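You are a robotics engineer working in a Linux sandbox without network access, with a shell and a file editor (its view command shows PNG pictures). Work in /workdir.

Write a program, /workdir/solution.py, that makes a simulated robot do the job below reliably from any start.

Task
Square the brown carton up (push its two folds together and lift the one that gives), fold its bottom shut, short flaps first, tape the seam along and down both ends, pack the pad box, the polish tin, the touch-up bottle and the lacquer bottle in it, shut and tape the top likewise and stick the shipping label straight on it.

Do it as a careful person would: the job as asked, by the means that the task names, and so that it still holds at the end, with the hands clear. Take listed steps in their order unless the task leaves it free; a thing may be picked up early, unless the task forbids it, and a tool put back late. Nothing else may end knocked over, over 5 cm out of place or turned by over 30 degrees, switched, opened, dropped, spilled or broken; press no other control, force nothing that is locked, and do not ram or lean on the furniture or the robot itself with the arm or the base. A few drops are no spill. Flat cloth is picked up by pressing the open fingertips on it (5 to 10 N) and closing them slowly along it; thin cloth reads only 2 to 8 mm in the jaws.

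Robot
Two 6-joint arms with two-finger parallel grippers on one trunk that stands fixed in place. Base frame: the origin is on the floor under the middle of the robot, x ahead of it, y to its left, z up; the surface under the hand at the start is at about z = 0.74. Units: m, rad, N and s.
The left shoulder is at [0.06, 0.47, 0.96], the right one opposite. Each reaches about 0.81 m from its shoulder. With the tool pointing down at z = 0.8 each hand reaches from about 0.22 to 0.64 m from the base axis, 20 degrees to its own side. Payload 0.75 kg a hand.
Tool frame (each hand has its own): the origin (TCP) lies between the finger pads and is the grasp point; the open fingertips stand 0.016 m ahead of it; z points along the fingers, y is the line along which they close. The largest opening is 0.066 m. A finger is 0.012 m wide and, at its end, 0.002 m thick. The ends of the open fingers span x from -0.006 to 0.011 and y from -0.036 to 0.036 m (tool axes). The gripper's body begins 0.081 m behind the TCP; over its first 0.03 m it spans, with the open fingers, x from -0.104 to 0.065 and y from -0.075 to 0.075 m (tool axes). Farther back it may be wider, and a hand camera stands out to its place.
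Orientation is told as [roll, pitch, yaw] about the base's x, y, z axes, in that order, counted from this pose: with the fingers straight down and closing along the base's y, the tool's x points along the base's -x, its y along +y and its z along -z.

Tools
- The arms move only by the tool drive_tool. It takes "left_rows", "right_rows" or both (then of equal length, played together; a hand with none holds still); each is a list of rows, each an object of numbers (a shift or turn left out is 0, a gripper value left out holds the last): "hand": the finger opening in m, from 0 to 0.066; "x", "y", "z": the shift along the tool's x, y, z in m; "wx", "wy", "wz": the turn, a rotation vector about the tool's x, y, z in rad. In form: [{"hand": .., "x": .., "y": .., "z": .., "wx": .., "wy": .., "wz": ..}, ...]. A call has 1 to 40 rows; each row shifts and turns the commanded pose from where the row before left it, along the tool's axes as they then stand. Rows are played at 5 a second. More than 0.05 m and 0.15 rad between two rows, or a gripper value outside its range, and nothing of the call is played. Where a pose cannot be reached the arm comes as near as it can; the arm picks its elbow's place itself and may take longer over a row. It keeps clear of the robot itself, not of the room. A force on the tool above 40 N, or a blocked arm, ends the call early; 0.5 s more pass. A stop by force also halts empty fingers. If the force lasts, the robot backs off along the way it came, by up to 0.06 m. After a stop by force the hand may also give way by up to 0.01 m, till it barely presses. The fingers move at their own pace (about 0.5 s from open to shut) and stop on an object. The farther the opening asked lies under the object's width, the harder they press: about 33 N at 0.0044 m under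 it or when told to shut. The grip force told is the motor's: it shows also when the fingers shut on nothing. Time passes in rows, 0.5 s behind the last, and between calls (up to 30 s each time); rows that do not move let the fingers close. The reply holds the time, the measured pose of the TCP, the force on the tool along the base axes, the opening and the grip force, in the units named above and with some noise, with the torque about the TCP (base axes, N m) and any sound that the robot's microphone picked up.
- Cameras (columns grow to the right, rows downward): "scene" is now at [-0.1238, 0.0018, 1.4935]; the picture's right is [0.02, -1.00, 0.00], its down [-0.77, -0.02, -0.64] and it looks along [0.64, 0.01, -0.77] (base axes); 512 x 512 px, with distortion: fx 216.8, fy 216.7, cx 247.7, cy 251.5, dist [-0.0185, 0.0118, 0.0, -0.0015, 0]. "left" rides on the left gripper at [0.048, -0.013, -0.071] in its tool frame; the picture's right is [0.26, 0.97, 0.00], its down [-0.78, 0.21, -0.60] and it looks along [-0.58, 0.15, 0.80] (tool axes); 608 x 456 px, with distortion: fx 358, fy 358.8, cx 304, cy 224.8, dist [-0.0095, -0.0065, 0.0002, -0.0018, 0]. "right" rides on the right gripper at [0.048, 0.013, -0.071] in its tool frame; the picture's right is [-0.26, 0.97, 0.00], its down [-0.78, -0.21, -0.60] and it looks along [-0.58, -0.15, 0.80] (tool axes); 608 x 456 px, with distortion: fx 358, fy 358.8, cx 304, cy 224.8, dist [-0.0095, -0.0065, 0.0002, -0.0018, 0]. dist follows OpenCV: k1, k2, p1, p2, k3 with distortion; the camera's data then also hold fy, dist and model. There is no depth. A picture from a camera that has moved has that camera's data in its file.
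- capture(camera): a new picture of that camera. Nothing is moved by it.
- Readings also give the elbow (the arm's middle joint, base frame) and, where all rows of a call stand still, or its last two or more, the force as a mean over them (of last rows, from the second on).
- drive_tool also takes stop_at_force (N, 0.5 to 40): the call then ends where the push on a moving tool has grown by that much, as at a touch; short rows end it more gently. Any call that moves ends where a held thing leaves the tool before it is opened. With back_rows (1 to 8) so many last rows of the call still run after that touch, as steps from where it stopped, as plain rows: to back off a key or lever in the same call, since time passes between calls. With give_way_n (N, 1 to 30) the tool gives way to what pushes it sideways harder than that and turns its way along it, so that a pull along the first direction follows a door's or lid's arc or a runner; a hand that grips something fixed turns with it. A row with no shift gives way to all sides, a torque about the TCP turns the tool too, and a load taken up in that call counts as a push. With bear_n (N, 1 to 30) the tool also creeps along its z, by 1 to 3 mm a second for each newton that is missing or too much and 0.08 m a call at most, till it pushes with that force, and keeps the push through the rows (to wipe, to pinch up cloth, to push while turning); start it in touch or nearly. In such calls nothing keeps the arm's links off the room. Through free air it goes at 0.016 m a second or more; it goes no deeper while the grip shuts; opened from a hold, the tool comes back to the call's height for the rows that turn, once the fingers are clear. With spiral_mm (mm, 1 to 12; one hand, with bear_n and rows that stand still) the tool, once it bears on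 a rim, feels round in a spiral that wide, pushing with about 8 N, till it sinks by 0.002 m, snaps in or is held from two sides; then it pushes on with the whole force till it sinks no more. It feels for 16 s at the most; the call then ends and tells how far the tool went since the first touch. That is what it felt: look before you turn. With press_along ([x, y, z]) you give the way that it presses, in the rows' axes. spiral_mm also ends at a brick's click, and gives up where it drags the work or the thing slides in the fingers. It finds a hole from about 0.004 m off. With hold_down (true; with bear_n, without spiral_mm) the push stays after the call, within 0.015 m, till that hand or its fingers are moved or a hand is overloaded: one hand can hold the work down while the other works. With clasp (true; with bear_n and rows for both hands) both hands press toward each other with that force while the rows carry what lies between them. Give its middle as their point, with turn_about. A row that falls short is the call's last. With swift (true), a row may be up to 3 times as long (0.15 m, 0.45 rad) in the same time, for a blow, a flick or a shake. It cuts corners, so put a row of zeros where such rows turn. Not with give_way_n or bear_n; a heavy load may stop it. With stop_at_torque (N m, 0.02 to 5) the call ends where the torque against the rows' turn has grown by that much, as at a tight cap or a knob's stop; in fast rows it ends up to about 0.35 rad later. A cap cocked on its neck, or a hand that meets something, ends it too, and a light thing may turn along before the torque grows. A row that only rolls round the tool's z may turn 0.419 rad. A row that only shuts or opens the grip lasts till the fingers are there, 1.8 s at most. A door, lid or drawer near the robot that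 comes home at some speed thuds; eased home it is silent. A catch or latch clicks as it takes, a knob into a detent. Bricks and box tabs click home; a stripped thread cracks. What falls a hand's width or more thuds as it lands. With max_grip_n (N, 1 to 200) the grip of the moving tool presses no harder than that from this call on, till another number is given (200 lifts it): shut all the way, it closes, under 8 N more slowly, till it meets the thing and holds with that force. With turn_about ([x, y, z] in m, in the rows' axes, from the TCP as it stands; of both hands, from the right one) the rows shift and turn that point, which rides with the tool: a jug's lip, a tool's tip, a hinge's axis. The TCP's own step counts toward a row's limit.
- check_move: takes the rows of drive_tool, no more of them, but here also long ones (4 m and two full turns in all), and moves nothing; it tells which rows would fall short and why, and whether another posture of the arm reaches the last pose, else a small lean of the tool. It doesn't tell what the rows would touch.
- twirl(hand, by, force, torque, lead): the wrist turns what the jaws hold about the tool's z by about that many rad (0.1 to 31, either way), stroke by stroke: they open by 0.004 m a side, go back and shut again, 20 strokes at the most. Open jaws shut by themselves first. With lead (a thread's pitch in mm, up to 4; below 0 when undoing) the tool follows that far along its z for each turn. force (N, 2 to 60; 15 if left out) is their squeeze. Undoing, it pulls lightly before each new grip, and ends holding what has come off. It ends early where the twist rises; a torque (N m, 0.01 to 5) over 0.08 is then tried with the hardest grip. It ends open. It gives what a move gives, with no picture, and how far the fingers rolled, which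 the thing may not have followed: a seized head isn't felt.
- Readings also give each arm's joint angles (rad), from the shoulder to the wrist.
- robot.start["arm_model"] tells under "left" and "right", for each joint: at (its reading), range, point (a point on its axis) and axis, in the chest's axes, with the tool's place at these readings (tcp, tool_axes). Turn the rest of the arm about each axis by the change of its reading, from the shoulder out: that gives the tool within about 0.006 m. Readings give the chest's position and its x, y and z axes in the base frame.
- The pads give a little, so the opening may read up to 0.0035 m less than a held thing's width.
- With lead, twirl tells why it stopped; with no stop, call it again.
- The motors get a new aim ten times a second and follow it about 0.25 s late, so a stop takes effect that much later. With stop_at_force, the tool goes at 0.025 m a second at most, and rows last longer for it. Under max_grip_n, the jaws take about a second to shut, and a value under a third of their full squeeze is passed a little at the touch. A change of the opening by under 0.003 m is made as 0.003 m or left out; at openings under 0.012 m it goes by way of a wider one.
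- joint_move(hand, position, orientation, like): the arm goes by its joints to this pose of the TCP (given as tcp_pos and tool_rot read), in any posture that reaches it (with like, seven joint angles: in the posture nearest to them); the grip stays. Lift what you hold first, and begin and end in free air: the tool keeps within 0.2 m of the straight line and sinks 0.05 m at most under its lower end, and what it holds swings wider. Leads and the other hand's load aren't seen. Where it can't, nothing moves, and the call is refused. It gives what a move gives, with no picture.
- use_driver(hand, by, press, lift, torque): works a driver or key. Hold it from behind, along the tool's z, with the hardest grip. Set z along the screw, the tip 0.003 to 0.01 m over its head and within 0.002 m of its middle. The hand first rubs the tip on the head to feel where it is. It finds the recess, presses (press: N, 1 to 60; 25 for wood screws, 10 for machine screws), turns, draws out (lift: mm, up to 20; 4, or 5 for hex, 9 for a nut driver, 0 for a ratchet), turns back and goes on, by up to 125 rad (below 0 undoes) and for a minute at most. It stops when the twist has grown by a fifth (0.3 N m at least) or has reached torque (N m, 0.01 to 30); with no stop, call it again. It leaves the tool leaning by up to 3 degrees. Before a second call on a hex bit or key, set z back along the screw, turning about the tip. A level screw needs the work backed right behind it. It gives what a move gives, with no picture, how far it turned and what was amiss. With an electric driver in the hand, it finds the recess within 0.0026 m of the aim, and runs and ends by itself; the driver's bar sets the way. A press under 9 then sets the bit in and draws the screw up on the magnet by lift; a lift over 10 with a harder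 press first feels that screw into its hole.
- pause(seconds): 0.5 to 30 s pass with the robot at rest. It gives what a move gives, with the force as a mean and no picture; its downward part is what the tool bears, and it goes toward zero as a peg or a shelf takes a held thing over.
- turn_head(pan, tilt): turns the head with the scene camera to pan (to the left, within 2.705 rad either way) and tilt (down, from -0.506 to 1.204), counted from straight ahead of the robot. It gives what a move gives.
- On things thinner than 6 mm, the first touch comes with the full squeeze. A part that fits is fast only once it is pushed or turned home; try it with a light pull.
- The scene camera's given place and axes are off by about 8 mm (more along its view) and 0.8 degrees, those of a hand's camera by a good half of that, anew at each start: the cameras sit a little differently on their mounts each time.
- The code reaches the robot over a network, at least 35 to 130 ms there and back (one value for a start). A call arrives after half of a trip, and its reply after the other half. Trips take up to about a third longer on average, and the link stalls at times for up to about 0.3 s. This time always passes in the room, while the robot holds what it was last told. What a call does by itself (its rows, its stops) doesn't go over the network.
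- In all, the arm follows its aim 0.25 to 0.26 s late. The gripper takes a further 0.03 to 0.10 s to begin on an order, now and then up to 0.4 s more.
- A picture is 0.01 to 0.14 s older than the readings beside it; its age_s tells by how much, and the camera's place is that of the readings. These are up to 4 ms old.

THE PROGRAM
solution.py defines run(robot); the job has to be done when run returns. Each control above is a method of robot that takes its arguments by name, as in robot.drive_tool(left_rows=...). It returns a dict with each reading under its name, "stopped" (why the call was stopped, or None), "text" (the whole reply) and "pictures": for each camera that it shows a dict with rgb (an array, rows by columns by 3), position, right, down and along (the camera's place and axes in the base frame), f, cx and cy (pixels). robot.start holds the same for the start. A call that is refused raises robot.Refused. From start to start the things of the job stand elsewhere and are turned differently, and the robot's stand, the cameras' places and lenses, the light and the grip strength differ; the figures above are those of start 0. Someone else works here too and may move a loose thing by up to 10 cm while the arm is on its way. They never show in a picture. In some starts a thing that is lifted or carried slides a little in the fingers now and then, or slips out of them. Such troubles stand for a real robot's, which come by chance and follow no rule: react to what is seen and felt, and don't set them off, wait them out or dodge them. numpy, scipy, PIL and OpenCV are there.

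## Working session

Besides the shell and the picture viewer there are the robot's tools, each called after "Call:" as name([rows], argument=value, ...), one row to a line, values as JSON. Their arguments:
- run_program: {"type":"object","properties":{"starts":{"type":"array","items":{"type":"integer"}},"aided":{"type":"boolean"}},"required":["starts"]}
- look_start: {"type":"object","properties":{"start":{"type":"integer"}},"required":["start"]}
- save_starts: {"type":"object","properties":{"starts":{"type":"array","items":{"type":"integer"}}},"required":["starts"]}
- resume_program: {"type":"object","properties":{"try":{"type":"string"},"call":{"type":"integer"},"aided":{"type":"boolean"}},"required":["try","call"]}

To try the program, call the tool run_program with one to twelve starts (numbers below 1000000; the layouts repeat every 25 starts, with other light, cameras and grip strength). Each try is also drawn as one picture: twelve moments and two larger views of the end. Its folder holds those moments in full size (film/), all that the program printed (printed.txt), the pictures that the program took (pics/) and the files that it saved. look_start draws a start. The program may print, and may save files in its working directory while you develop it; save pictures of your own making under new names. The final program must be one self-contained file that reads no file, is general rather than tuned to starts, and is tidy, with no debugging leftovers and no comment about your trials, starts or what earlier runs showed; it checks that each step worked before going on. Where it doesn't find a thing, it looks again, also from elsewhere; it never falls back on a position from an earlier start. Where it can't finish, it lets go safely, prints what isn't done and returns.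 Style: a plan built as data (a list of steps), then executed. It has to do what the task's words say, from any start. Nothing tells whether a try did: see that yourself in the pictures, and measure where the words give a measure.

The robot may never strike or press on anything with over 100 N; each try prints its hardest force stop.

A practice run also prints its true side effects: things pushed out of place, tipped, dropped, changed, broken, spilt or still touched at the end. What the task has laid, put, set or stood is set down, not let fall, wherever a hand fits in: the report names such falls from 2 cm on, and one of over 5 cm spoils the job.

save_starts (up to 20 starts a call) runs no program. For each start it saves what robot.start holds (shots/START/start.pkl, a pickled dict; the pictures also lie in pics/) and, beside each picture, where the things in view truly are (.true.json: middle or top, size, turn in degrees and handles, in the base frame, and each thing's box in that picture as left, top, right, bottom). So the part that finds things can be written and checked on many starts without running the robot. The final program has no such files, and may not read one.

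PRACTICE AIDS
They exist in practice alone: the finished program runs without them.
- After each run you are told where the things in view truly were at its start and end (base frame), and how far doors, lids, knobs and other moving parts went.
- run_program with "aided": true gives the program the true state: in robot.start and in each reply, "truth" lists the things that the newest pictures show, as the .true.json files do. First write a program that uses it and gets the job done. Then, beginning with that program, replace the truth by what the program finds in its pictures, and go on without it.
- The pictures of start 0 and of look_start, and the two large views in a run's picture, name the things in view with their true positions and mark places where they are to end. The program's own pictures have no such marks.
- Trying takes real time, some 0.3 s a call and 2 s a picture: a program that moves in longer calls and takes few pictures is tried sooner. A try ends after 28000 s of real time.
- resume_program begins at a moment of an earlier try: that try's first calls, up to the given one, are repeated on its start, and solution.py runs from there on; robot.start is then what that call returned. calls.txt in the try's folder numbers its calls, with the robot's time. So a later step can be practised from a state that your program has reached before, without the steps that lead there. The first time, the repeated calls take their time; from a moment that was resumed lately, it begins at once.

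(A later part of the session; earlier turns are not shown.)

View /tmp/m.png

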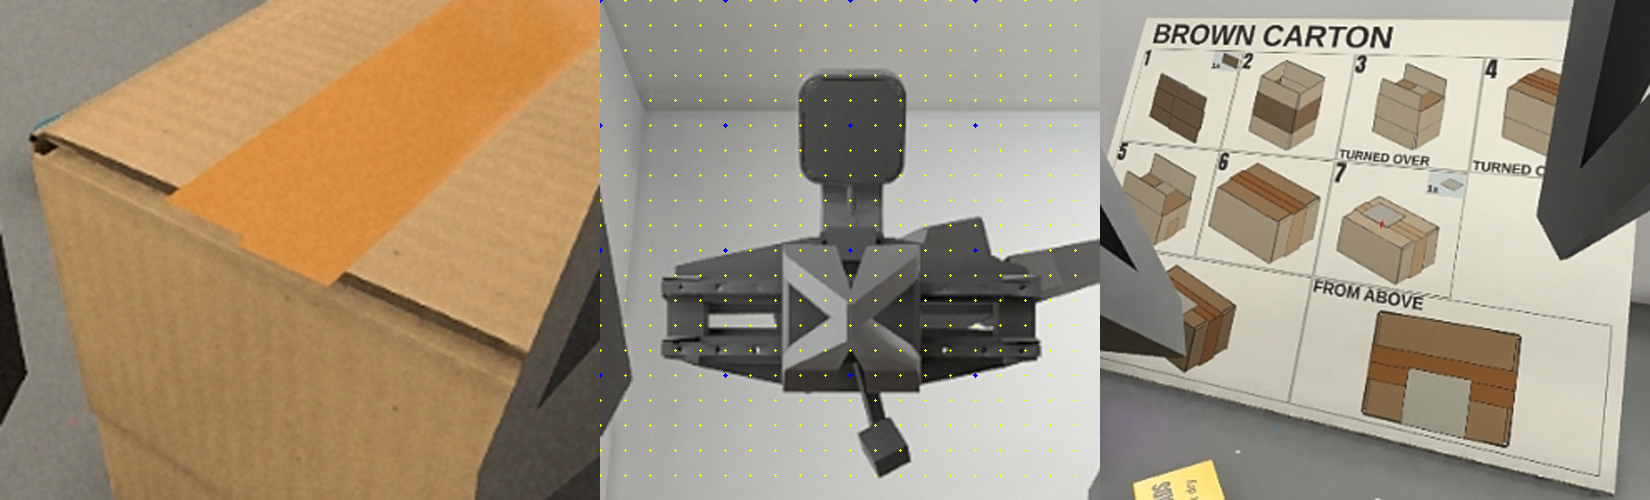

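```bash
cd /workdir && ls dev runs | head -120
```

```text
dev:
base0.py
box.py
cal.py
cal2.py
col.py
crop.py
exp.py
kin.py
lay.py
mont.py
mot0.py
mot1.py
sq.py
vis0.py

runs:
003_start1
004_start1
005_start1
006_start1
007_start1
008_start1
008_start2
009_start1
009_start2
010_start1
011_start1
012_start1
013_start1
014_start1
015_start1
016_start1
017_start1
018_start1
019_start1
020_start1
021_start1
022_start1
023_start1
024_start1
025_start1
026_start1
027_start1
028_start1
029_start1
030_start1
031_start1
032_start1
033_start1
034_start1
035_start1
036_start1
037_start1
038_start1
039_start1
040_start1
041_start1
042_start1
043_start1
044_start1
045_start1
046_start1
047_start1
048_start1
049_start1
050_start1
051_start1
052_start1
053_start1
054_start1
```

```bash
cd /workdir && cat dev/kin.py dev/mot1.py
```

```text
import numpy as np, cv2, pickle, math, time
from scipy.spatial.transform import Rotation as Rot
R0=np.diag([-1.,1.,-1.])
A=np.array
def Rx(a): c,s=np.cos(a),np.sin(a); return A([[1,0,0],[0,c,-s],[0,s,c]])
def Ry(a): c,s=np.cos(a),np.sin(a); return A([[c,0,s],[0,1,0],[-s,0,c]])
def Rz(a): c,s=np.cos(a),np.sin(a); return A([[c,-s,0],[s,c,0],[0,0,1]])
def rv2R(v): return Rot.from_rotvec(v).as_matrix()
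def R2rv(R): return Rot.from_matrix(R).as_rotvec()
def unit(v): v=A(v,float); return v/np.linalg.norm(v)
def rpy2R(r): return Rot.from_euler('xyz',r).as_matrix()@R0
def R2rpy(R): return Rot.from_matrix(R@R0).as_euler('xyz')
def D(r=0,p=0,y=0): return rpy2R(np.radians([r,p,y]))
def frame_zy(z,y):
    z=unit(z); y=unit(A(y,float)-z*np.dot(y,z)); return np.c_[np.cross(y,z),y,z]
def frame_zx(z,x):
    z=unit(z); x=unit(A(x,float)-z*np.dot(x,z)); return np.c_[x,np.cross(z,x),z]
SH={'left':A([0.06,0.47,0.96]),'right':A([0.06,-0.47,0.96])}
SG={'left':-1.,'right':1.}
L1=math.hypot(0.3,0.06); A1=math.atan2(0.06,0.3); L2=0.3; L3=0.1997
QLO=A([-3.054,-1.815,0.035,-3.054,-1.8326,-3.054]); QHI=A([3.054,1.2217,3.1067,3.054,2.199,3.054])
def fk(h,q,full=False):
    s=SG[h]; Ra=Rz(s*q[0]); e=SH[h]+Ra@Ry(q[1]+A1)@A([0,0,L1]); Rf=Ra@Ry(q[1]+q[2]); w=e+Rf[:,2]*L2
    R=Rf@Rz(s*q[3])@Ry(q[4])@Rz(s*q[5]); p=w+R[:,2]*L3
    return (p,R,e,w) if full else (p,R)
def ik(h,p,R,flip=False):
    s=SG[h]; w=A(p)-R[:,2]*L3-SH[h]; az=math.atan2(w[1],w[0]); r=math.hypot(w[0],w[1]); d=np.linalg.norm(w)
    c=(d*d-L1*L1-L2*L2)/(2*L1*L2)
    if abs(c)>1: return None
    b=math.acos(c); a=math.atan2(r,w[2])-math.atan2(L2*math.sin(b),L1+L2*c)
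    q1=a-A1; q2=b+A1
    M=(Rz(az)@Ry(q1+q2)).T@R
    q4=math.acos(np.clip(M[2,2],-1,1)); q3=math.atan2(M[1,2],M[0,2]); q5=math.atan2(M[2,1],-M[2,0])
    if flip:
        q4=-q4; q3=q3-math.copysign(math.pi,q3); q5=q5-math.copysign(math.pi,q5)
    return A([s*az,q1,q2,s*q3,q4,s*q5])
def margin(q): return -1 if q is None else float(min((q-QLO).min(),(QHI-q).min()))
def q6(rep,h): q=rep[h+'_joint angles']; return A(q[:2]+q[3:])
CAMP={'left':A([0.048,-0.013,-0.071]),'right':A([0.048,0.013,-0.071])}
def camR(h):
    s=-SG[h]; return frame_zx([-0.58,0.15*s,0.80],[0.26*s,0.97,0])
def pose(rep,h): return A(rep[h+'_tcp_pos']),rpy2R(rep[h+'_tool_rot'])
def look_pose(h,target,direction,dist,xhint):
    """tool pose whose camera looks at target along direction"""
    Rc=frame_zy(direction,xhint); R=Rc@camR(h).T
    return A(target)-unit(direction)*dist-R@CAMP[h],R
FRIC=A([0.0022,0.003,0.006,0.0035,0.004,0.0025]); FRIC_LOAD=A([0,0.0017,0,0,0,0]); SAG=A([0,0.0031,0.0026,0.011,0,0])
STIFF=A([70,420,360,60,70,12.])
def axes(h,q):
    s=SG[h]; p,R,e,w=fk(h,q,True); Ra=Rz(s*q[0]); Rf=Ra@Ry(q[1]+q[2]); R4=Rf@Rz(s*q[3])
    return [(SH[h],A([0,0,s])),(SH[h],Ra[:,1]),(e,Ra[:,1]),(w,s*Rf[:,2]),(w,R4[:,1]),(w,s*R[:,2])]
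def grav(h,q,load=None):
    p,R,e,w=fk(h,q,True); ms=[(0.8,SH[h]+(e-SH[h])*0.68,1),(0.32,e+(w-e)*0.35,2),(0.41,e+(w-e)*0.8,3),(0.12,w+R[:,2]*0.045,4),(0.6,w+R[:,2]*0.105-R[:,0]*0.015,5)]
    if load is not None: ms.append((load[0],p+R@load[1],5))
    return A([sum(np.cross(c-o,[0,0,-9.81*m])@a for m,c,k in ms if k>=j) for j,(o,a) in enumerate(axes(h,q))])
def ikn(h,p,R,near):
    qs=[q for q in (ik(h,p,R),ik(h,p,R,True)) if q is not None]
    if not qs: raise RuntimeError('no ik %s %s'%(h,p))
    return min(qs,key=lambda q:np.abs(q-near).max())
class Arm:
    def __init__(s,h,rep):
        s.h=h; s.dq=np.zeros(6); s.cmd=pose(rep,h); s.q=ik(h,*s.cmd); s.dir=np.zeros(6); s.trim=np.zeros(6); s.load=None; s.force=np.zeros(3); s.fpt=np.zeros(3)
    @property
    def goal(s): return fk(s.h,s.q)
    @property
    def p(s): return s.goal[0]
    @property
    def R(s): return s.goal[1]
    def comp(s,q):
        g=grav(s.h,q); f=FRIC+FRIC_LOAD*abs(g)
        s.dir=np.clip(s.dir+(q-s.q)/f*2,-1,1); s.q=q
        p,R=fk(s.h,q); tau=A([np.cross(p+R@s.fpt-o,s.force)@a for o,a in axes(s.h,q)])
        if s.load is not None: tau=tau-(grav(s.h,q,s.load)-g)
        return fk(s.h,q-s.dq+s.dir*f-SAG*g+s.trim+tau/STIFF)
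class Bot:
    def __init__(s,robot,dq=None):
        s.r=robot; s.rep=robot.start; s.a={h:Arm(h,s.rep) for h in SH}; s.n=0; s.ncap=0; s.L=s.a['left']; s.Rt=s.a['right']
        for h in dq or (): s.a[h].dq=np.radians(dq[h]); s.a[h].q=s.a[h].q+s.a[h].dq
    def qm(s,h): a=s.a[h]; return ikn(h,*pose(s.rep,h),a.q)+a.dq
    def at(s,h): return fk(h,s.qm(h))
    def sync(s,h,p,R):
        a=s.a[h]; q=ik(h,A(p,float),R); a.trim[:]=0; a.cmd=a.comp(q); c=a.cmd
        s.rep=s.r.joint_move(hand=h,position=[float(x) for x in c[0]],orientation=[float(x) for x in R2rpy(c[1])],like=[float(x) for x in np.r_[q[:2],0,q[2:]]]); s.n+=1; s.extra(); s.save()
    def line(s,h,way,step=0.03,ang=0.1):
        a=s.a[h]; p,R=a.goal; q=a.q; out=[]
        for w in way:
            p1,R1=A(w[0],float),w[1]; hand=w[2] if len(w)>2 else None
            rv=R2rv(R.T@R1); n=max(1,int(np.ceil(max(np.linalg.norm(p1-p)/step,np.linalg.norm(rv)/ang)-1e-6)))
            for i in range(1,n+1):
                q=ikn(h,p+(p1-p)*i/n,R@rv2R(rv*i/n),q); out.append((q,hand))
                if margin(q)<0: print('LIMIT',h,np.round(q,2))
            p,R=p1,R1
        return out
    def play(s,tr,force=None,**k):
        n=max(len(v) for v in tr.values()); cmds={}
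        for h,v in tr.items():
            a=s.a[h]; f0=a.force; cmds[h]=[(*a.cmd,None)]
            for j,(q,hand,*ff) in enumerate(v+[(v[-1][0],None)]*(n-len(v))):
                if ff: a.force=A(ff[0],float)
                if force and h in force: a.force=f0+(A(force[h],float)-f0)*(j+1)/n
                a.cmd=a.comp(q); cmds[h].append((*a.cmd,hand))
        out={h:[] for h in tr}
        for j in range(n):
            m=int(max(max(np.linalg.norm(c[j+1][0]-c[j][0])/0.048,np.linalg.norm(R2rv(c[j][1].T@c[j+1][1]))/0.145) for c in cmds.values()))+1
            for h,c in cmds.items():
                (p,R,_),(p1,R1,hand)=c[j:j+2]; w=R2rv(R.T@R1)/m
                for i in range(m):
                    r=dict(zip(('x','y','z','wx','wy','wz'),map(float,np.r_[(R@rv2R(w*i)).T@(p1-p)/m,w])))
                    if hand is not None: r['hand']=float(hand)
                    out[h].append(r)
        n=len(out[h])
        for i in range(0,n,40):
            args={h+'_rows':v[i:i+40] for h,v in out.items()}
            s.rep=s.r.drive_tool(**args,**k); s.n+=1; s.extra()
            if s.rep['stopped']:
                for h in SH:
                    a=s.a[h]; a.cmd=pose(s.rep,h); a.q=s.qm(h); a.dir[:]=0; a.force=np.zeros(3); a.trim[:]=0
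            s.save(args)
            if s.rep['stopped']: break
        return s.rep
    def save(s,args=None):
        pickle.dump(dict(n=s.n,args=args,arms={h:dict(vars(a)) for h,a in s.a.items()},rep={a:v for a,v in s.rep.items() if a!='pictures'}),open('moves.pkl','ab'))
    def go(s,h,*way,step=0.03,ang=0.1,say=False,**k):
        s.play({h:s.line(h,way,step,ang)},**k)
        if say: s.show(h)
    def go2(s,l,r,step=0.03,ang=0.1,say=False,**k):
        s.play({'left':s.line('left',l,step,ang),'right':s.line('right',r,step,ang)},**k)
        if say: s.show('left'); s.show('right')
    def by(s,h,d,**k): a=s.a[h]; s.go(h,(a.p+d,a.R),**k)
    def push(s,n=6,**f): s.play({h:[(s.a[h].q,None)]*n for h in f},force=f)
    def grip(s,h,o,**k): a=s.a[h]; s.play({h:[(a.q,o),(a.q,None),(a.q,None)]},**k)
    def settle(s,*hs,n=2,tol=0.0012):
        for i in range(n):
            tr={}
            for h in hs:
                a=s.a[h]; e=a.q-s.qm(h)
                if np.linalg.norm(s.at(h)[0]-a.p)<tol and abs(e).max()<0.012: continue
                a.trim=a.trim+e; a.dir=np.where(abs(e)>0.002,np.sign(e),a.dir); tr[h]=[(a.q,None)]*2
            if not tr: break
            s.play(tr)
    def extra(s):
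        for l in s.rep['text'].split('\n'):
            if not l.startswith(('left_','right_','time:','chest ','head pan','left joints allow','right joints allow','stops so far','truth')): print('   >',s.n,l[:200])
    def show(s,h,tag=''):
        p,R=s.at(h); c,Rc=s.a[h].goal
        print(tag,'#%d'%s.n,h[0],np.round(p,3),'e',np.round((p-c)*1000,1),np.round(np.degrees(R2rv(R@Rc.T)),1),'F',np.round(s.rep[h+'_ft_force']),'o',s.rep[h+'_opening'])
    def cap(s,c,tag=''):
        r=s.r.capture(camera=c); s.n+=1; pic=r['pictures'][c]
        if r.get('truth'): s.rep=dict(s.rep,truth=r['truth'])
        pickle.dump(dict(cam=c,tag=tag,n=s.n,pic=pic,rep={k:v for k,v in s.rep.items() if k not in('pictures','text')},truth=r.get('truth')),open('cap%03d.pkl'%s.ncap,'wb')); s.ncap+=1
        s.save()
        return pic
    def truth(s):
        return {x['name'].replace('brown carton','c').replace(' ','_'):x for x in s.rep.get('truth') or []}
    def tt(s,tag='',more=()):
        t=s.truth(); o=[]
        for n,x in t.items():
            if 'now' in x and (abs(x['now'])>1.5 or 'wall' in n) and 'back_wall' not in n: o.append('%s=%d'%(''.join(w[0] for w in n.replace('back','k').split('_')[1:3]),x['now']))
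        o.sort()
        for n in ('c',)+tuple(more):
            if n in t: x=t[n]; o.append('%s %s y%d t%d'%(n,x['centre'],x['yaw'],x['tilt']))
        print('  T#%d'%s.n,tag,' '.join(o))
    def wait(s,t): s.rep=s.r.pause(seconds=t); s.n+=1; s.extra(); s.save()
    def restore(s,run,call):
        import glob
        f=open(glob.glob('/workdir/runs/%s*/moves.pkl'%run)[0],'rb')
        while 1:
            m=pickle.load(f)
            if m['n']==call: break
        for h in SH: vars(s.a[h]).update(m['arms'][h])
        s.n=call
        if 'left_tcp_pos' not in s.rep: s.rep=m['rep']
        s.save()
DQ1={'left':[-0.2,-0.1,0.5,0.2,-0.9,-3.2],'right':[1.0,0.1,-0.3,-2.9,-0.2,-1.5]}
def gun_pose(b):
    g=b.truth()['red_tape_gun']; R=Rz(np.radians(g['yaw'])); return A(g['centre'])-R@[-.1415,.0505,0],R
def gunR(a,travel,up=(0,0,1)):
    a=np.radians(a); t=unit(travel); n=unit(up); gx=-t*np.cos(a)-n*np.sin(a); gy=-t*np.sin(a)+n*np.cos(a); return np.c_[gx,gy,np.cross(gx,gy)]
def swing(b,h,p,R,flip=False,step=0.03,ang=0.09):
    a=b.a[h]; q=ikn(h,A(p,float),R,a.q) if flip is None else ik(h,A(p,float),R,flip)
    P=[fk(h,a.q+(q-a.q)*i/20) for i in range(21)]
    n=max(max(np.linalg.norm(u[0]-v[0])/step,np.linalg.norm(R2rv(u[1].T@v[1]))/ang) for u,v in zip(P,P[1:]))*20
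    n=int(np.ceil(max(n,abs(q-a.q).max()/0.15,1)))
    return [(a.q+(q-a.q)*i/n,None) for i in range(1,n+1)]

def rows(b,h,way):
    """way: list of (p,R,hand,force) one per row"""
    q=b.a[h].q; o=[]
    for p,R,hand,F in way:
        q=ikn(h,p,R,q); o.append((q,hand,F))
        if margin(q)<0: print('LIMIT',h,np.round(q,2))
    return o
```

```bash
cd /workdir && cat dev/box.py dev/col.py dev/exp.py
```

```text
UP=A([0,0,1.])
def corners(x,y,z): return A([[a,b_,c] for a in x for b_ in y for c in z])
HAND=np.r_[corners((-.104,-.06),(-.025,.025),(-.135,-.081)),corners((.03,.065),(-.025,.025),(-.10,-.065)),corners((-.02,.02),(-.075,.075),(-.11,-.081)),corners((-.005,.007),(-.036,.036),(.016,)),corners((-.03,.03),(-.035,.035),(-.22,))]
def clasp_pose(h,c,axis,rho,tilt,gap=0):
    d=SG[h]*unit(axis); x0=rv2R(unit(axis)*np.radians(rho))@-UP; t=np.radians(tilt)
    R=frame_zx(d*np.cos(t)+x0*np.sin(t),x0*np.cos(t)-d*np.sin(t))
    return A(c)-d*(0.103+gap+0.006*abs(np.sin(t)))-R@[0.001,0,0.016],R
def tilt_for(rho): return np.interp(rho,[0,90,180],[8,0,-8])
def turn_box(b,c0,ax0,rho0,c1,ax1,rho1,zl,F=6):
    def both(way):
        b.play({h:rows(b,h,[(*clasp_pose(h,c,ax,r,tilt_for(r),g),0.066,SG[h]*unit(ax)*f) for c,ax,r,g,f in way]) for h in SH})
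    b.play({h:swing(b,h,*clasp_pose(h,c0+0.08*UP,ax0,rho0,tilt_for(rho0),0.05),flip=False) for h in SH})
    both([(c0+UP*z,ax0,rho0,g,0) for z,g in ((0.06,0.04),(0.04,0.03),(0.02,0.02),(0,0.012),(0,0.008),(0,0.004),(0,0))]+[(c0,ax0,rho0,0,f) for f in np.linspace(1,F,5)])
    b.show('left'); b.show('right'); b.cap('scene'); b.tt('clasped')
    up0=A([c0[0],c0[1],zl]); up1=A([c1[0],c1[1],zl]); n=max(int(abs(rho1-rho0)/5),8)
    both([(c0+(up0-c0)*k,ax0,rho0,0,F) for k in np.linspace(0,1,9)[1:]]); b.cap('scene'); b.tt('lifted')
    both([(up0+(up1-up0)*k,ax0+(ax1-ax0)*k,rho0+(rho1-rho0)*k,0,F) for k in np.linspace(0,1,n+1)[1:]]); b.show('left'); b.show('right'); b.cap('scene'); b.tt('turned')
    both([(up1+(c1-up1)*k,ax1,rho1,0,F) for k in (0.2,0.4,0.6,0.75,0.87,0.95,1)]); b.cap('scene'); b.tt('down')
    both([(c1,ax1,rho1,0,f) for f in np.linspace(F,0,4)[1:]]+[(c1+UP*z,ax1,rho1,g,0) for z,g in ((0,0.006),(0,0.015),(0.02,0.03),(0.045,0.04),(0.07,0.05))]); b.cap('scene'); b.tt('free')
def azv(a): a=np.radians(a); return A([np.cos(a),np.sin(a),0])
def fest(b,h):
    a=b.a[h]; q=b.qm(h); p=fk(h,q)[0]; J=A([np.r_[np.cross(x,p-o),x] for o,x in axes(h,q)]); tau=STIFF*(a.q-q); w=1/(STIFF*FRIC)
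    return a.force+np.linalg.lstsq(J[:,:3]*w[:,None],tau*w,rcond=None)[0]
def short_pose(h,c,ax,al,r,lean,gap=0,F=0):
    d=SG[h]*ax; a=np.radians(al); l=np.radians(lean); w=d*np.sin(a)+UP*np.cos(a); n=-d*np.cos(a)+UP*np.sin(a)
    z=d*np.sin(l)-UP*np.cos(l); R=frame_zx(z,-d*np.cos(l)-UP*np.sin(l))
    t=c-d*0.1-0.003*UP+w*r+n*(0.003+gap+0.006*abs(n@R[:,0]))
    return t-R@[0.001,0,0.016],R,0.0,-n*F
def long_pose(h,c,ax,al,r,gap=0,F=0,lean=20,o=0.05):
    d=SG[h]*ax; e=SG[h]*np.cross(ax,UP); a=np.radians(al); l=np.radians(lean); w=e*np.sin(a)+UP*np.cos(a); n=-e*np.cos(a)+UP*np.sin(a)
    z=d*np.sin(l)-UP*np.cos(l); R=frame_zx(z,-d*np.cos(l)-UP*np.sin(l)); R=rv2R(np.cross(-UP,e)*np.radians(np.interp(al,[0,90],[32,15])))@R
    t=c-e*0.07+w*r+n*(0.003+gap+0.006*abs(n@R[:,0]))
    return t-R@[0.001,np.sign(e@R[:,1])*(o/2+0.002),0.016],R,o,-n*F
TG=(A([-0.193,0.033,-0.007]),D(0,-52,0)@Rz(np.pi))
def tool(p,R): return A(p)+R@TG[0],R@TG[1]
GG=A([-0.187,0.0316,-0.003])
def gun1():
    G=Rz(np.radians(2)); o=A([0.406,0.384,0.769])-G@[-.1415,.0505,0]; return o+G@GG,G@D(0,-10,0)@Rz(np.pi)
def pick_gun(b):
    p,R=gun1()
    b.play({'left':[(q,0.05) for q,_ in swing(b,'left',p+[0,0,0.22],R)]})
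    b.go('left',(p+[0,0,0.04],R),step=0.02); b.go('left',(p,R),step=0.01); b.settle('left')
    b.grip('left',0.0,max_grip_n=12); b.wait(1); b.L.trim[:]=0; b.by('left',[0,0,0.16],step=0.008); b.wait(1); b.grip('left',0.0,max_grip_n=200)
    b.L.fpt=TG[1].T@-TG[0]; b.L.load=(0.35,TG[1].T@(A([-0.11,0.04,0])-TG[0])); b.by('left',[0,0,0.12]); b.show('left'); b.cap('scene'); b.tt('gun',['red_tape_gun'])
def put_gun(b):
    p,R=gun1()
    b.play({'left':swing(b,'left',p+[0,0,0.3],R)}); b.go('left',(p+[0,0,0.145],R),step=0.02); b.L.load=None; b.L.fpt=np.zeros(3)
    b.grip('left',0.0,max_grip_n=12); b.go('left',(p+[0,0,0.002],R),step=0.008); b.show('left'); b.cap('scene'); b.tt('put',['red_tape_gun']); b.grip('left',0.05,max_grip_n=200); b.by('left',[0,0,0.15],step=0.015); b.cap('scene'); b.tt('put',['red_tape_gun'])
def long_flaps(b,c,az):
    def both(way): b.play({h:rows(b,h,[side_pose(h,c,az,*w) for w in way]) for h in SH})
    b.play({h:swing(b,h,*side_pose(h,c,az,0,0.07,0.05)[:2]) for h in SH})
    both([(0,0.055,0.03),(0,0.045,0.015),(0,0.045,0.006),(0,0.045,0.002)]); b.settle('left','right')
    both([(a,0.045,0,min(7,a*0.4)) for a in np.linspace(0,90,25)[1:]]); b.cap('scene'); b.tt('long'); b.wait(8)
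    both([(a,0.045,0,np.interp(a,[45,90],[0,7])) for a in np.linspace(90,30,13)[1:]]+[(30,0.055,0.02),(30,0.07,0.05)]); b.cap('scene'); b.tt('rest')
    for h in SH: b.a[h].trim[:]=0
def hold_pose(p,d,lean,F=0):
    l=np.radians(lean); R=frame_zx(d*np.sin(l)-UP*np.cos(l),-d*np.cos(l)-UP*np.sin(l))
    return A(p)-R@[0.008,0,0.016],R,0.066,-UP*F
def lean_R(d,lean):
    l=np.radians(lean); return frame_zx(d*np.sin(l)-UP*np.cos(l),-d*np.cos(l)-UP*np.sin(l))
def cage_pose(h,c,az,gap=0,lean=35):
    t=azv(az); n=azv(az+90); d=SG[h]*unit(t+n); R=lean_R(d,lean)
    return c-SG[h]*(t*0.103+n*0.073)+d*(0.031-gap)-R@[-0.005,0,0.016],R,0.066,np.zeros(3)
def cage(b,c0,az0,c1,az1):
    def both(way): b.play({h:rows(b,h,[cage_pose(h,*w) for w in way]) for h in SH})
    b.play({h:[(q,0.066) for q,_ in swing(b,h,*cage_pose(h,c0+0.1*UP,az0,0.06)[:2])] for h in SH})
    both([(c0+UP*z,az0,g) for z,g in ((0.075,0.055),(0.05,0.05),(0.025,0.04),(0.01,0.03),(0,0.02),(0,0.012),(0,0.006),(0,0.002))]); b.cap('scene'); b.tt('caged')
    n=int(max(abs(az1-az0)/4,np.linalg.norm(c1-c0)/0.008,2))
    both([(c0+(c1-c0)*k,az0+(az1-az0)*k,0.002) for k in np.linspace(0,1,n+1)[1:]]+[(c1,az1,0),(c1,az1,-0.001)]); b.settle('left','right'); b.show('left'); b.show('right'); b.cap('scene'); b.tt('yawed')
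    for h in SH: b.a[h].trim[:]=0
    both([(c1+UP*z,az1,g) for z,g in ((0,0.006),(0,0.015),(0.01,0.03),(0.025,0.04),(0.05,0.05),(0.075,0.055),(0.1,0.06))]); b.cap('scene'); b.tt('free')
def side_pose(h,c,az,al,r,gap=0,F=0,lean=45):
    e=SG[h]*azv(az+90); a=np.radians(al); w=e*np.sin(a)+UP*np.cos(a); n=-e*np.cos(a)+UP*np.sin(a); R=lean_R(e,lean)
    t=c-e*0.07+w*r+n*(0.003+gap+0.006*abs(n@R[:,0]))
    return t-R@[0.001,0,0.016],R,0.066,-n*F
def press_pose(c,az,s,psi,lean,dz=0,F=0):
    R=lean_R(azv(az+psi),lean); return c+azv(az)*s+UP*dz-R@[0.008,0,0.016],R,0.066,-UP*F
def gun_path(c,az,way):
    t=azv(az); return [(*tool(c+t*s+UP*dz,gunR(a,t)),None,t*ft+UP*fz) for s,dz,a,ft,fz in way]
def dense(way,step=0.005,ang=3):
    o=[]
    for u,v in zip(way,way[1:]):
        u,v=A(u,float),A(v,float); n=int(np.ceil(max(np.hypot(*(v-u)[:2])/step,abs(v-u)[2]/ang,abs(v-u)[3:].max()/1.5,1)))
        o+=[u+(v-u)*k/n for k in range(1,n+1)]
    return o
def tape(b,c,az):
    t=azv(az)
    def st(tag,cam='scene'):
        p,R=b.at('left'); r=p+R@b.L.fpt-c; print(tag,'roller s,n,z',np.round([r@t,r@azv(az+90),r[2]],4),end=' '); b.show('left'); b.cap(cam,tag); b.tt(tag,['red_tape_gun'])
    cur=[(-0.15,0.03,100,0,0)]
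    def gun(*way):
        b.play({'left':rows(b,'left',gun_path(c,az,dense(cur+list(way))))}); cur[0]=way[-1]
    b.play({'left':swing(b,'left',*tool(c-t*0.1+azv(az+90)*0.17+UP*0.07,gunR(80,t)))}); b.go('left',tool(c-t*0.15+azv(az+90)*0.08+UP*0.06,gunR(100,t)),gun_path(c,az,cur)[0][:2])
    gun((-0.135,-0.045,100,0,0)); b.settle('left'); st('near')
    b.play({'right':[(q,0.066) for q,_ in swing(b,'right',*press_pose(c,az,0.06,30,30,0.06)[:2])]})
    b.play({'right':rows(b,'right',[press_pose(c,az,0.06,30,30,z,np.interp(z,[0,0.04],[20,0])) for z in np.linspace(0.055,0,12)])}); b.show('right'); st('held')
    gun((-0.115,-0.045,100,0,0),(-0.115,-0.045,100,4,0)); st('pressed')
    gun((-0.115,-0.012,100,4,1),(-0.115,-0.004,100,0,1),(-0.117,0.017,100,0,1),(-0.095,0.017,100,1,0),(-0.092,0.012,100,0,-7),(-0.08,0.012,100,1,-8)); st('on top')
    b.play({'right':rows(b,'right',[press_pose(c,az,0.06,30,30,z,f) for z,f in ((0,14),(0,7),(0,0),(0.01,0),(0.03,0))])})
    away=press_pose(c-azv(az+90)*0.16,az,-0.03,30,30,0.05)[:2]; b.go('right',away); st('left alone')
    gun((0.0,0.012,65,1,-8),(0.088,0.012,43,1,-8)); st('far')
    b.go('right',press_pose(c,az,-0.05,30,30,0.04)[:2]); b.play({'right':rows(b,'right',[press_pose(c,az,-0.05,30,30,z,f) for z,f in ((0.025,0),(0.012,0),(0.005,0),(0,0),(0,5),(0,10),(0,15))])}); st('held')
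    gun((0.1,0.012,43,1,-5),(0.112,0.010,43,2,0),(0.123,0.006,43,2,0),(0.123,-0.02,43,0,-1),(0.115,-0.02,43,-4,-1),(0.115,-0.045,43,-4,-1)); st('down')
    gun((0.115,-0.045,58,-4,0)); st('cut')
    gun((0.115,-0.045,58,0,0),(0.135,-0.04,58,0,0),(0.135,0.03,58,0,0))
    b.play({'right':rows(b,'right',[press_pose(c,az,-0.05,30,30,z,f) for z,f in ((0,7),(0,0),(0.01,0),(0.03,0))])}); b.go('right',away); st('done')
def flip_box(b,c,ax,zl=0.88,F=5):
    tl=lambda r: np.interp(r,[0,70,110,180],[8,0,0,-25])
    def both(way): b.play({h:rows(b,h,[(*clasp_pose(h,A([c[0],c[1],z]),ax,r,tl(r),g),0.066,SG[h]*ax*f) for z,r,g,f in way]) for h in SH})
    z0=0.826; z1=0.74+0.9145-z0
    b.play({h:swing(b,h,*clasp_pose(h,A([c[0],c[1],z0+0.12]),ax,180,-25,0.04)) for h in SH})
    both([(z0+z,180,g,0) for z,g in ((0.09,0.04),(0.06,0.04),(0.04,0.03),(0.02,0.02),(0,0.012),(0,0.008),(0,0.004),(0,0))]+[(z0,180,0,f) for f in np.linspace(1,F,5)])
    b.show('left'); b.show('right'); b.cap('scene'); b.tt('clasped')
    both([(z,180,0,F) for z in np.linspace(z0,zl,8)[1:]]); b.cap('scene'); b.tt('lifted')
    both([(zl,r,0,F) for r in np.linspace(180,90,19)[1:]]); b.cap('scene'); b.tt('half')
    both([(zl,r,0,F) for r in np.linspace(90,0,19)[1:]]); b.show('left'); b.show('right'); b.cap('scene'); b.tt('turned')
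    both([(zl+(z1-zl)*k,0,0,F) for k in (0.2,0.4,0.6,0.75,0.87,0.95,1)]); b.cap('scene'); b.tt('down')
    both([(z1,0,0,f) for f in np.linspace(F,0,4)[1:]]+[(z1+z,0,g,0) for z,g in ((0,0.006),(0,0.015),(0.02,0.03),(0.045,0.04),(0.07,0.05),(0.1,0.05),(0.13,0.05))]); b.cap('scene'); b.tt('free')
def hand_balls(o):
    f=[(x,s*(o/2+y),z,r) for s in (-1,1) for x,y,z,r in ((.001,.002,.008,.009),(.003,.006,-.012,.013),(.003,.011,-.037,.019),(0,.016,-.065,.026))]
    return A(f+[(0,y,-.099,.027) for y in (-.055,-.018,.018,.055)]+[(.045,0,-.082,.03),(-.08,0,-.108,.036),(-.045,0,-.135,.03),(0,0,-.135,.04),(0,0,-.17,.038),(0,0,-.2,.042)])
GUNB=A([(0,0,z,.018) for z in (-.014,.014)]+[(-.012,.018,z,.018) for z in (-.014,.014)]+[(-.035,.03,z,.024) for z in (-.012,.012)]+[(-.1047+.027*np.cos(a),.0597+.027*np.sin(a),0,.036) for a in np.arange(6)*np.pi/3]+[(x,.0316,0,.02) for x in np.linspace(-.17,-.283,5)])
def balls(h,q,o=0.066,held=None):
    p,R,e,w=fk(h,q,True); B=hand_balls(o)
    if held is not None: B=np.r_[B,held]
    arm=[(*(w+(e-w)*k),r) for k,r in ((.15,.04),(.33,.04),(.5,.04),(.67,.04),(.84,.045),(1,.055))]+[(*(e+(SH[h]-e)*k),.05) for k in (.25,.5,.75)]
    return np.r_[np.c_[p+B[:,:3]@R.T,B[:,3]],arm]
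def gap(B,C): return (np.linalg.norm(B[:,None,:3]-C[None,:,:3],axis=2)-B[:,None,3]-C[None,:,3]).min()
def boxgap(B,c,R,half):
    d=np.abs((B[:,:3]-c)@R)-half; return (np.linalg.norm(np.maximum(d,0),axis=1)+np.minimum(d.max(1),0)-B[:,3]).min()
def reach(h,p,R): return 0.606-np.linalg.norm(p-R[:,2]*L3-SH[h])
GUNH=np.c_[(GUNB[:,:3]-TG[0])@TG[1],GUNB[:,3]]
def run(robot):
    b=Bot(robot,DQ1); b.restore('053',167); c=A([.339,.031,.9145]); az=36
    b.go('right',(b.Rt.p+[0.03,-0.08,0.08],b.Rt.R)); b.by('left',[0,0,0.1])
    b.play({'left':swing(b,'left',*look_pose('left',c+azv(az)*0.1-0.04*UP,[-.3,-1,-1.0],0.22,[-.3,-1,1]))}); b.cap('left')
    b.by('left',[0,0.05,0.06])
    pl,Rl=A([.34,.16,1.08]),lean_R(A([0,-1.,0]),70); pr,Rr=look_pose('right',pl-Rl[:,2]*0.08,-Rl[:,2],0.3,[0,0,1])
    b.play({'left':swing(b,'left',pl,Rl),'right':swing(b,'right',pr,Rr)})
    for o in (0.066,0.03,0.0): b.grip('left',o); b.wait(0.5); b.cap('right')
    b.play({'right':swing(b,'right',*look_pose('right',A([.78,0.02,.9]),[1,0.35,-0.3],0.4,[0,0,1]))}); b.cap('right')
    b.play({'right':swing(b,'right',A([.3,-.2,1.02]),lean_R(A([0,1.,0]),35))})
    cage(b,c-0.0215*UP,az,A([.35,.03,.893]),90)
    flip_box(b,A([.35,.03]),azv(90))
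```

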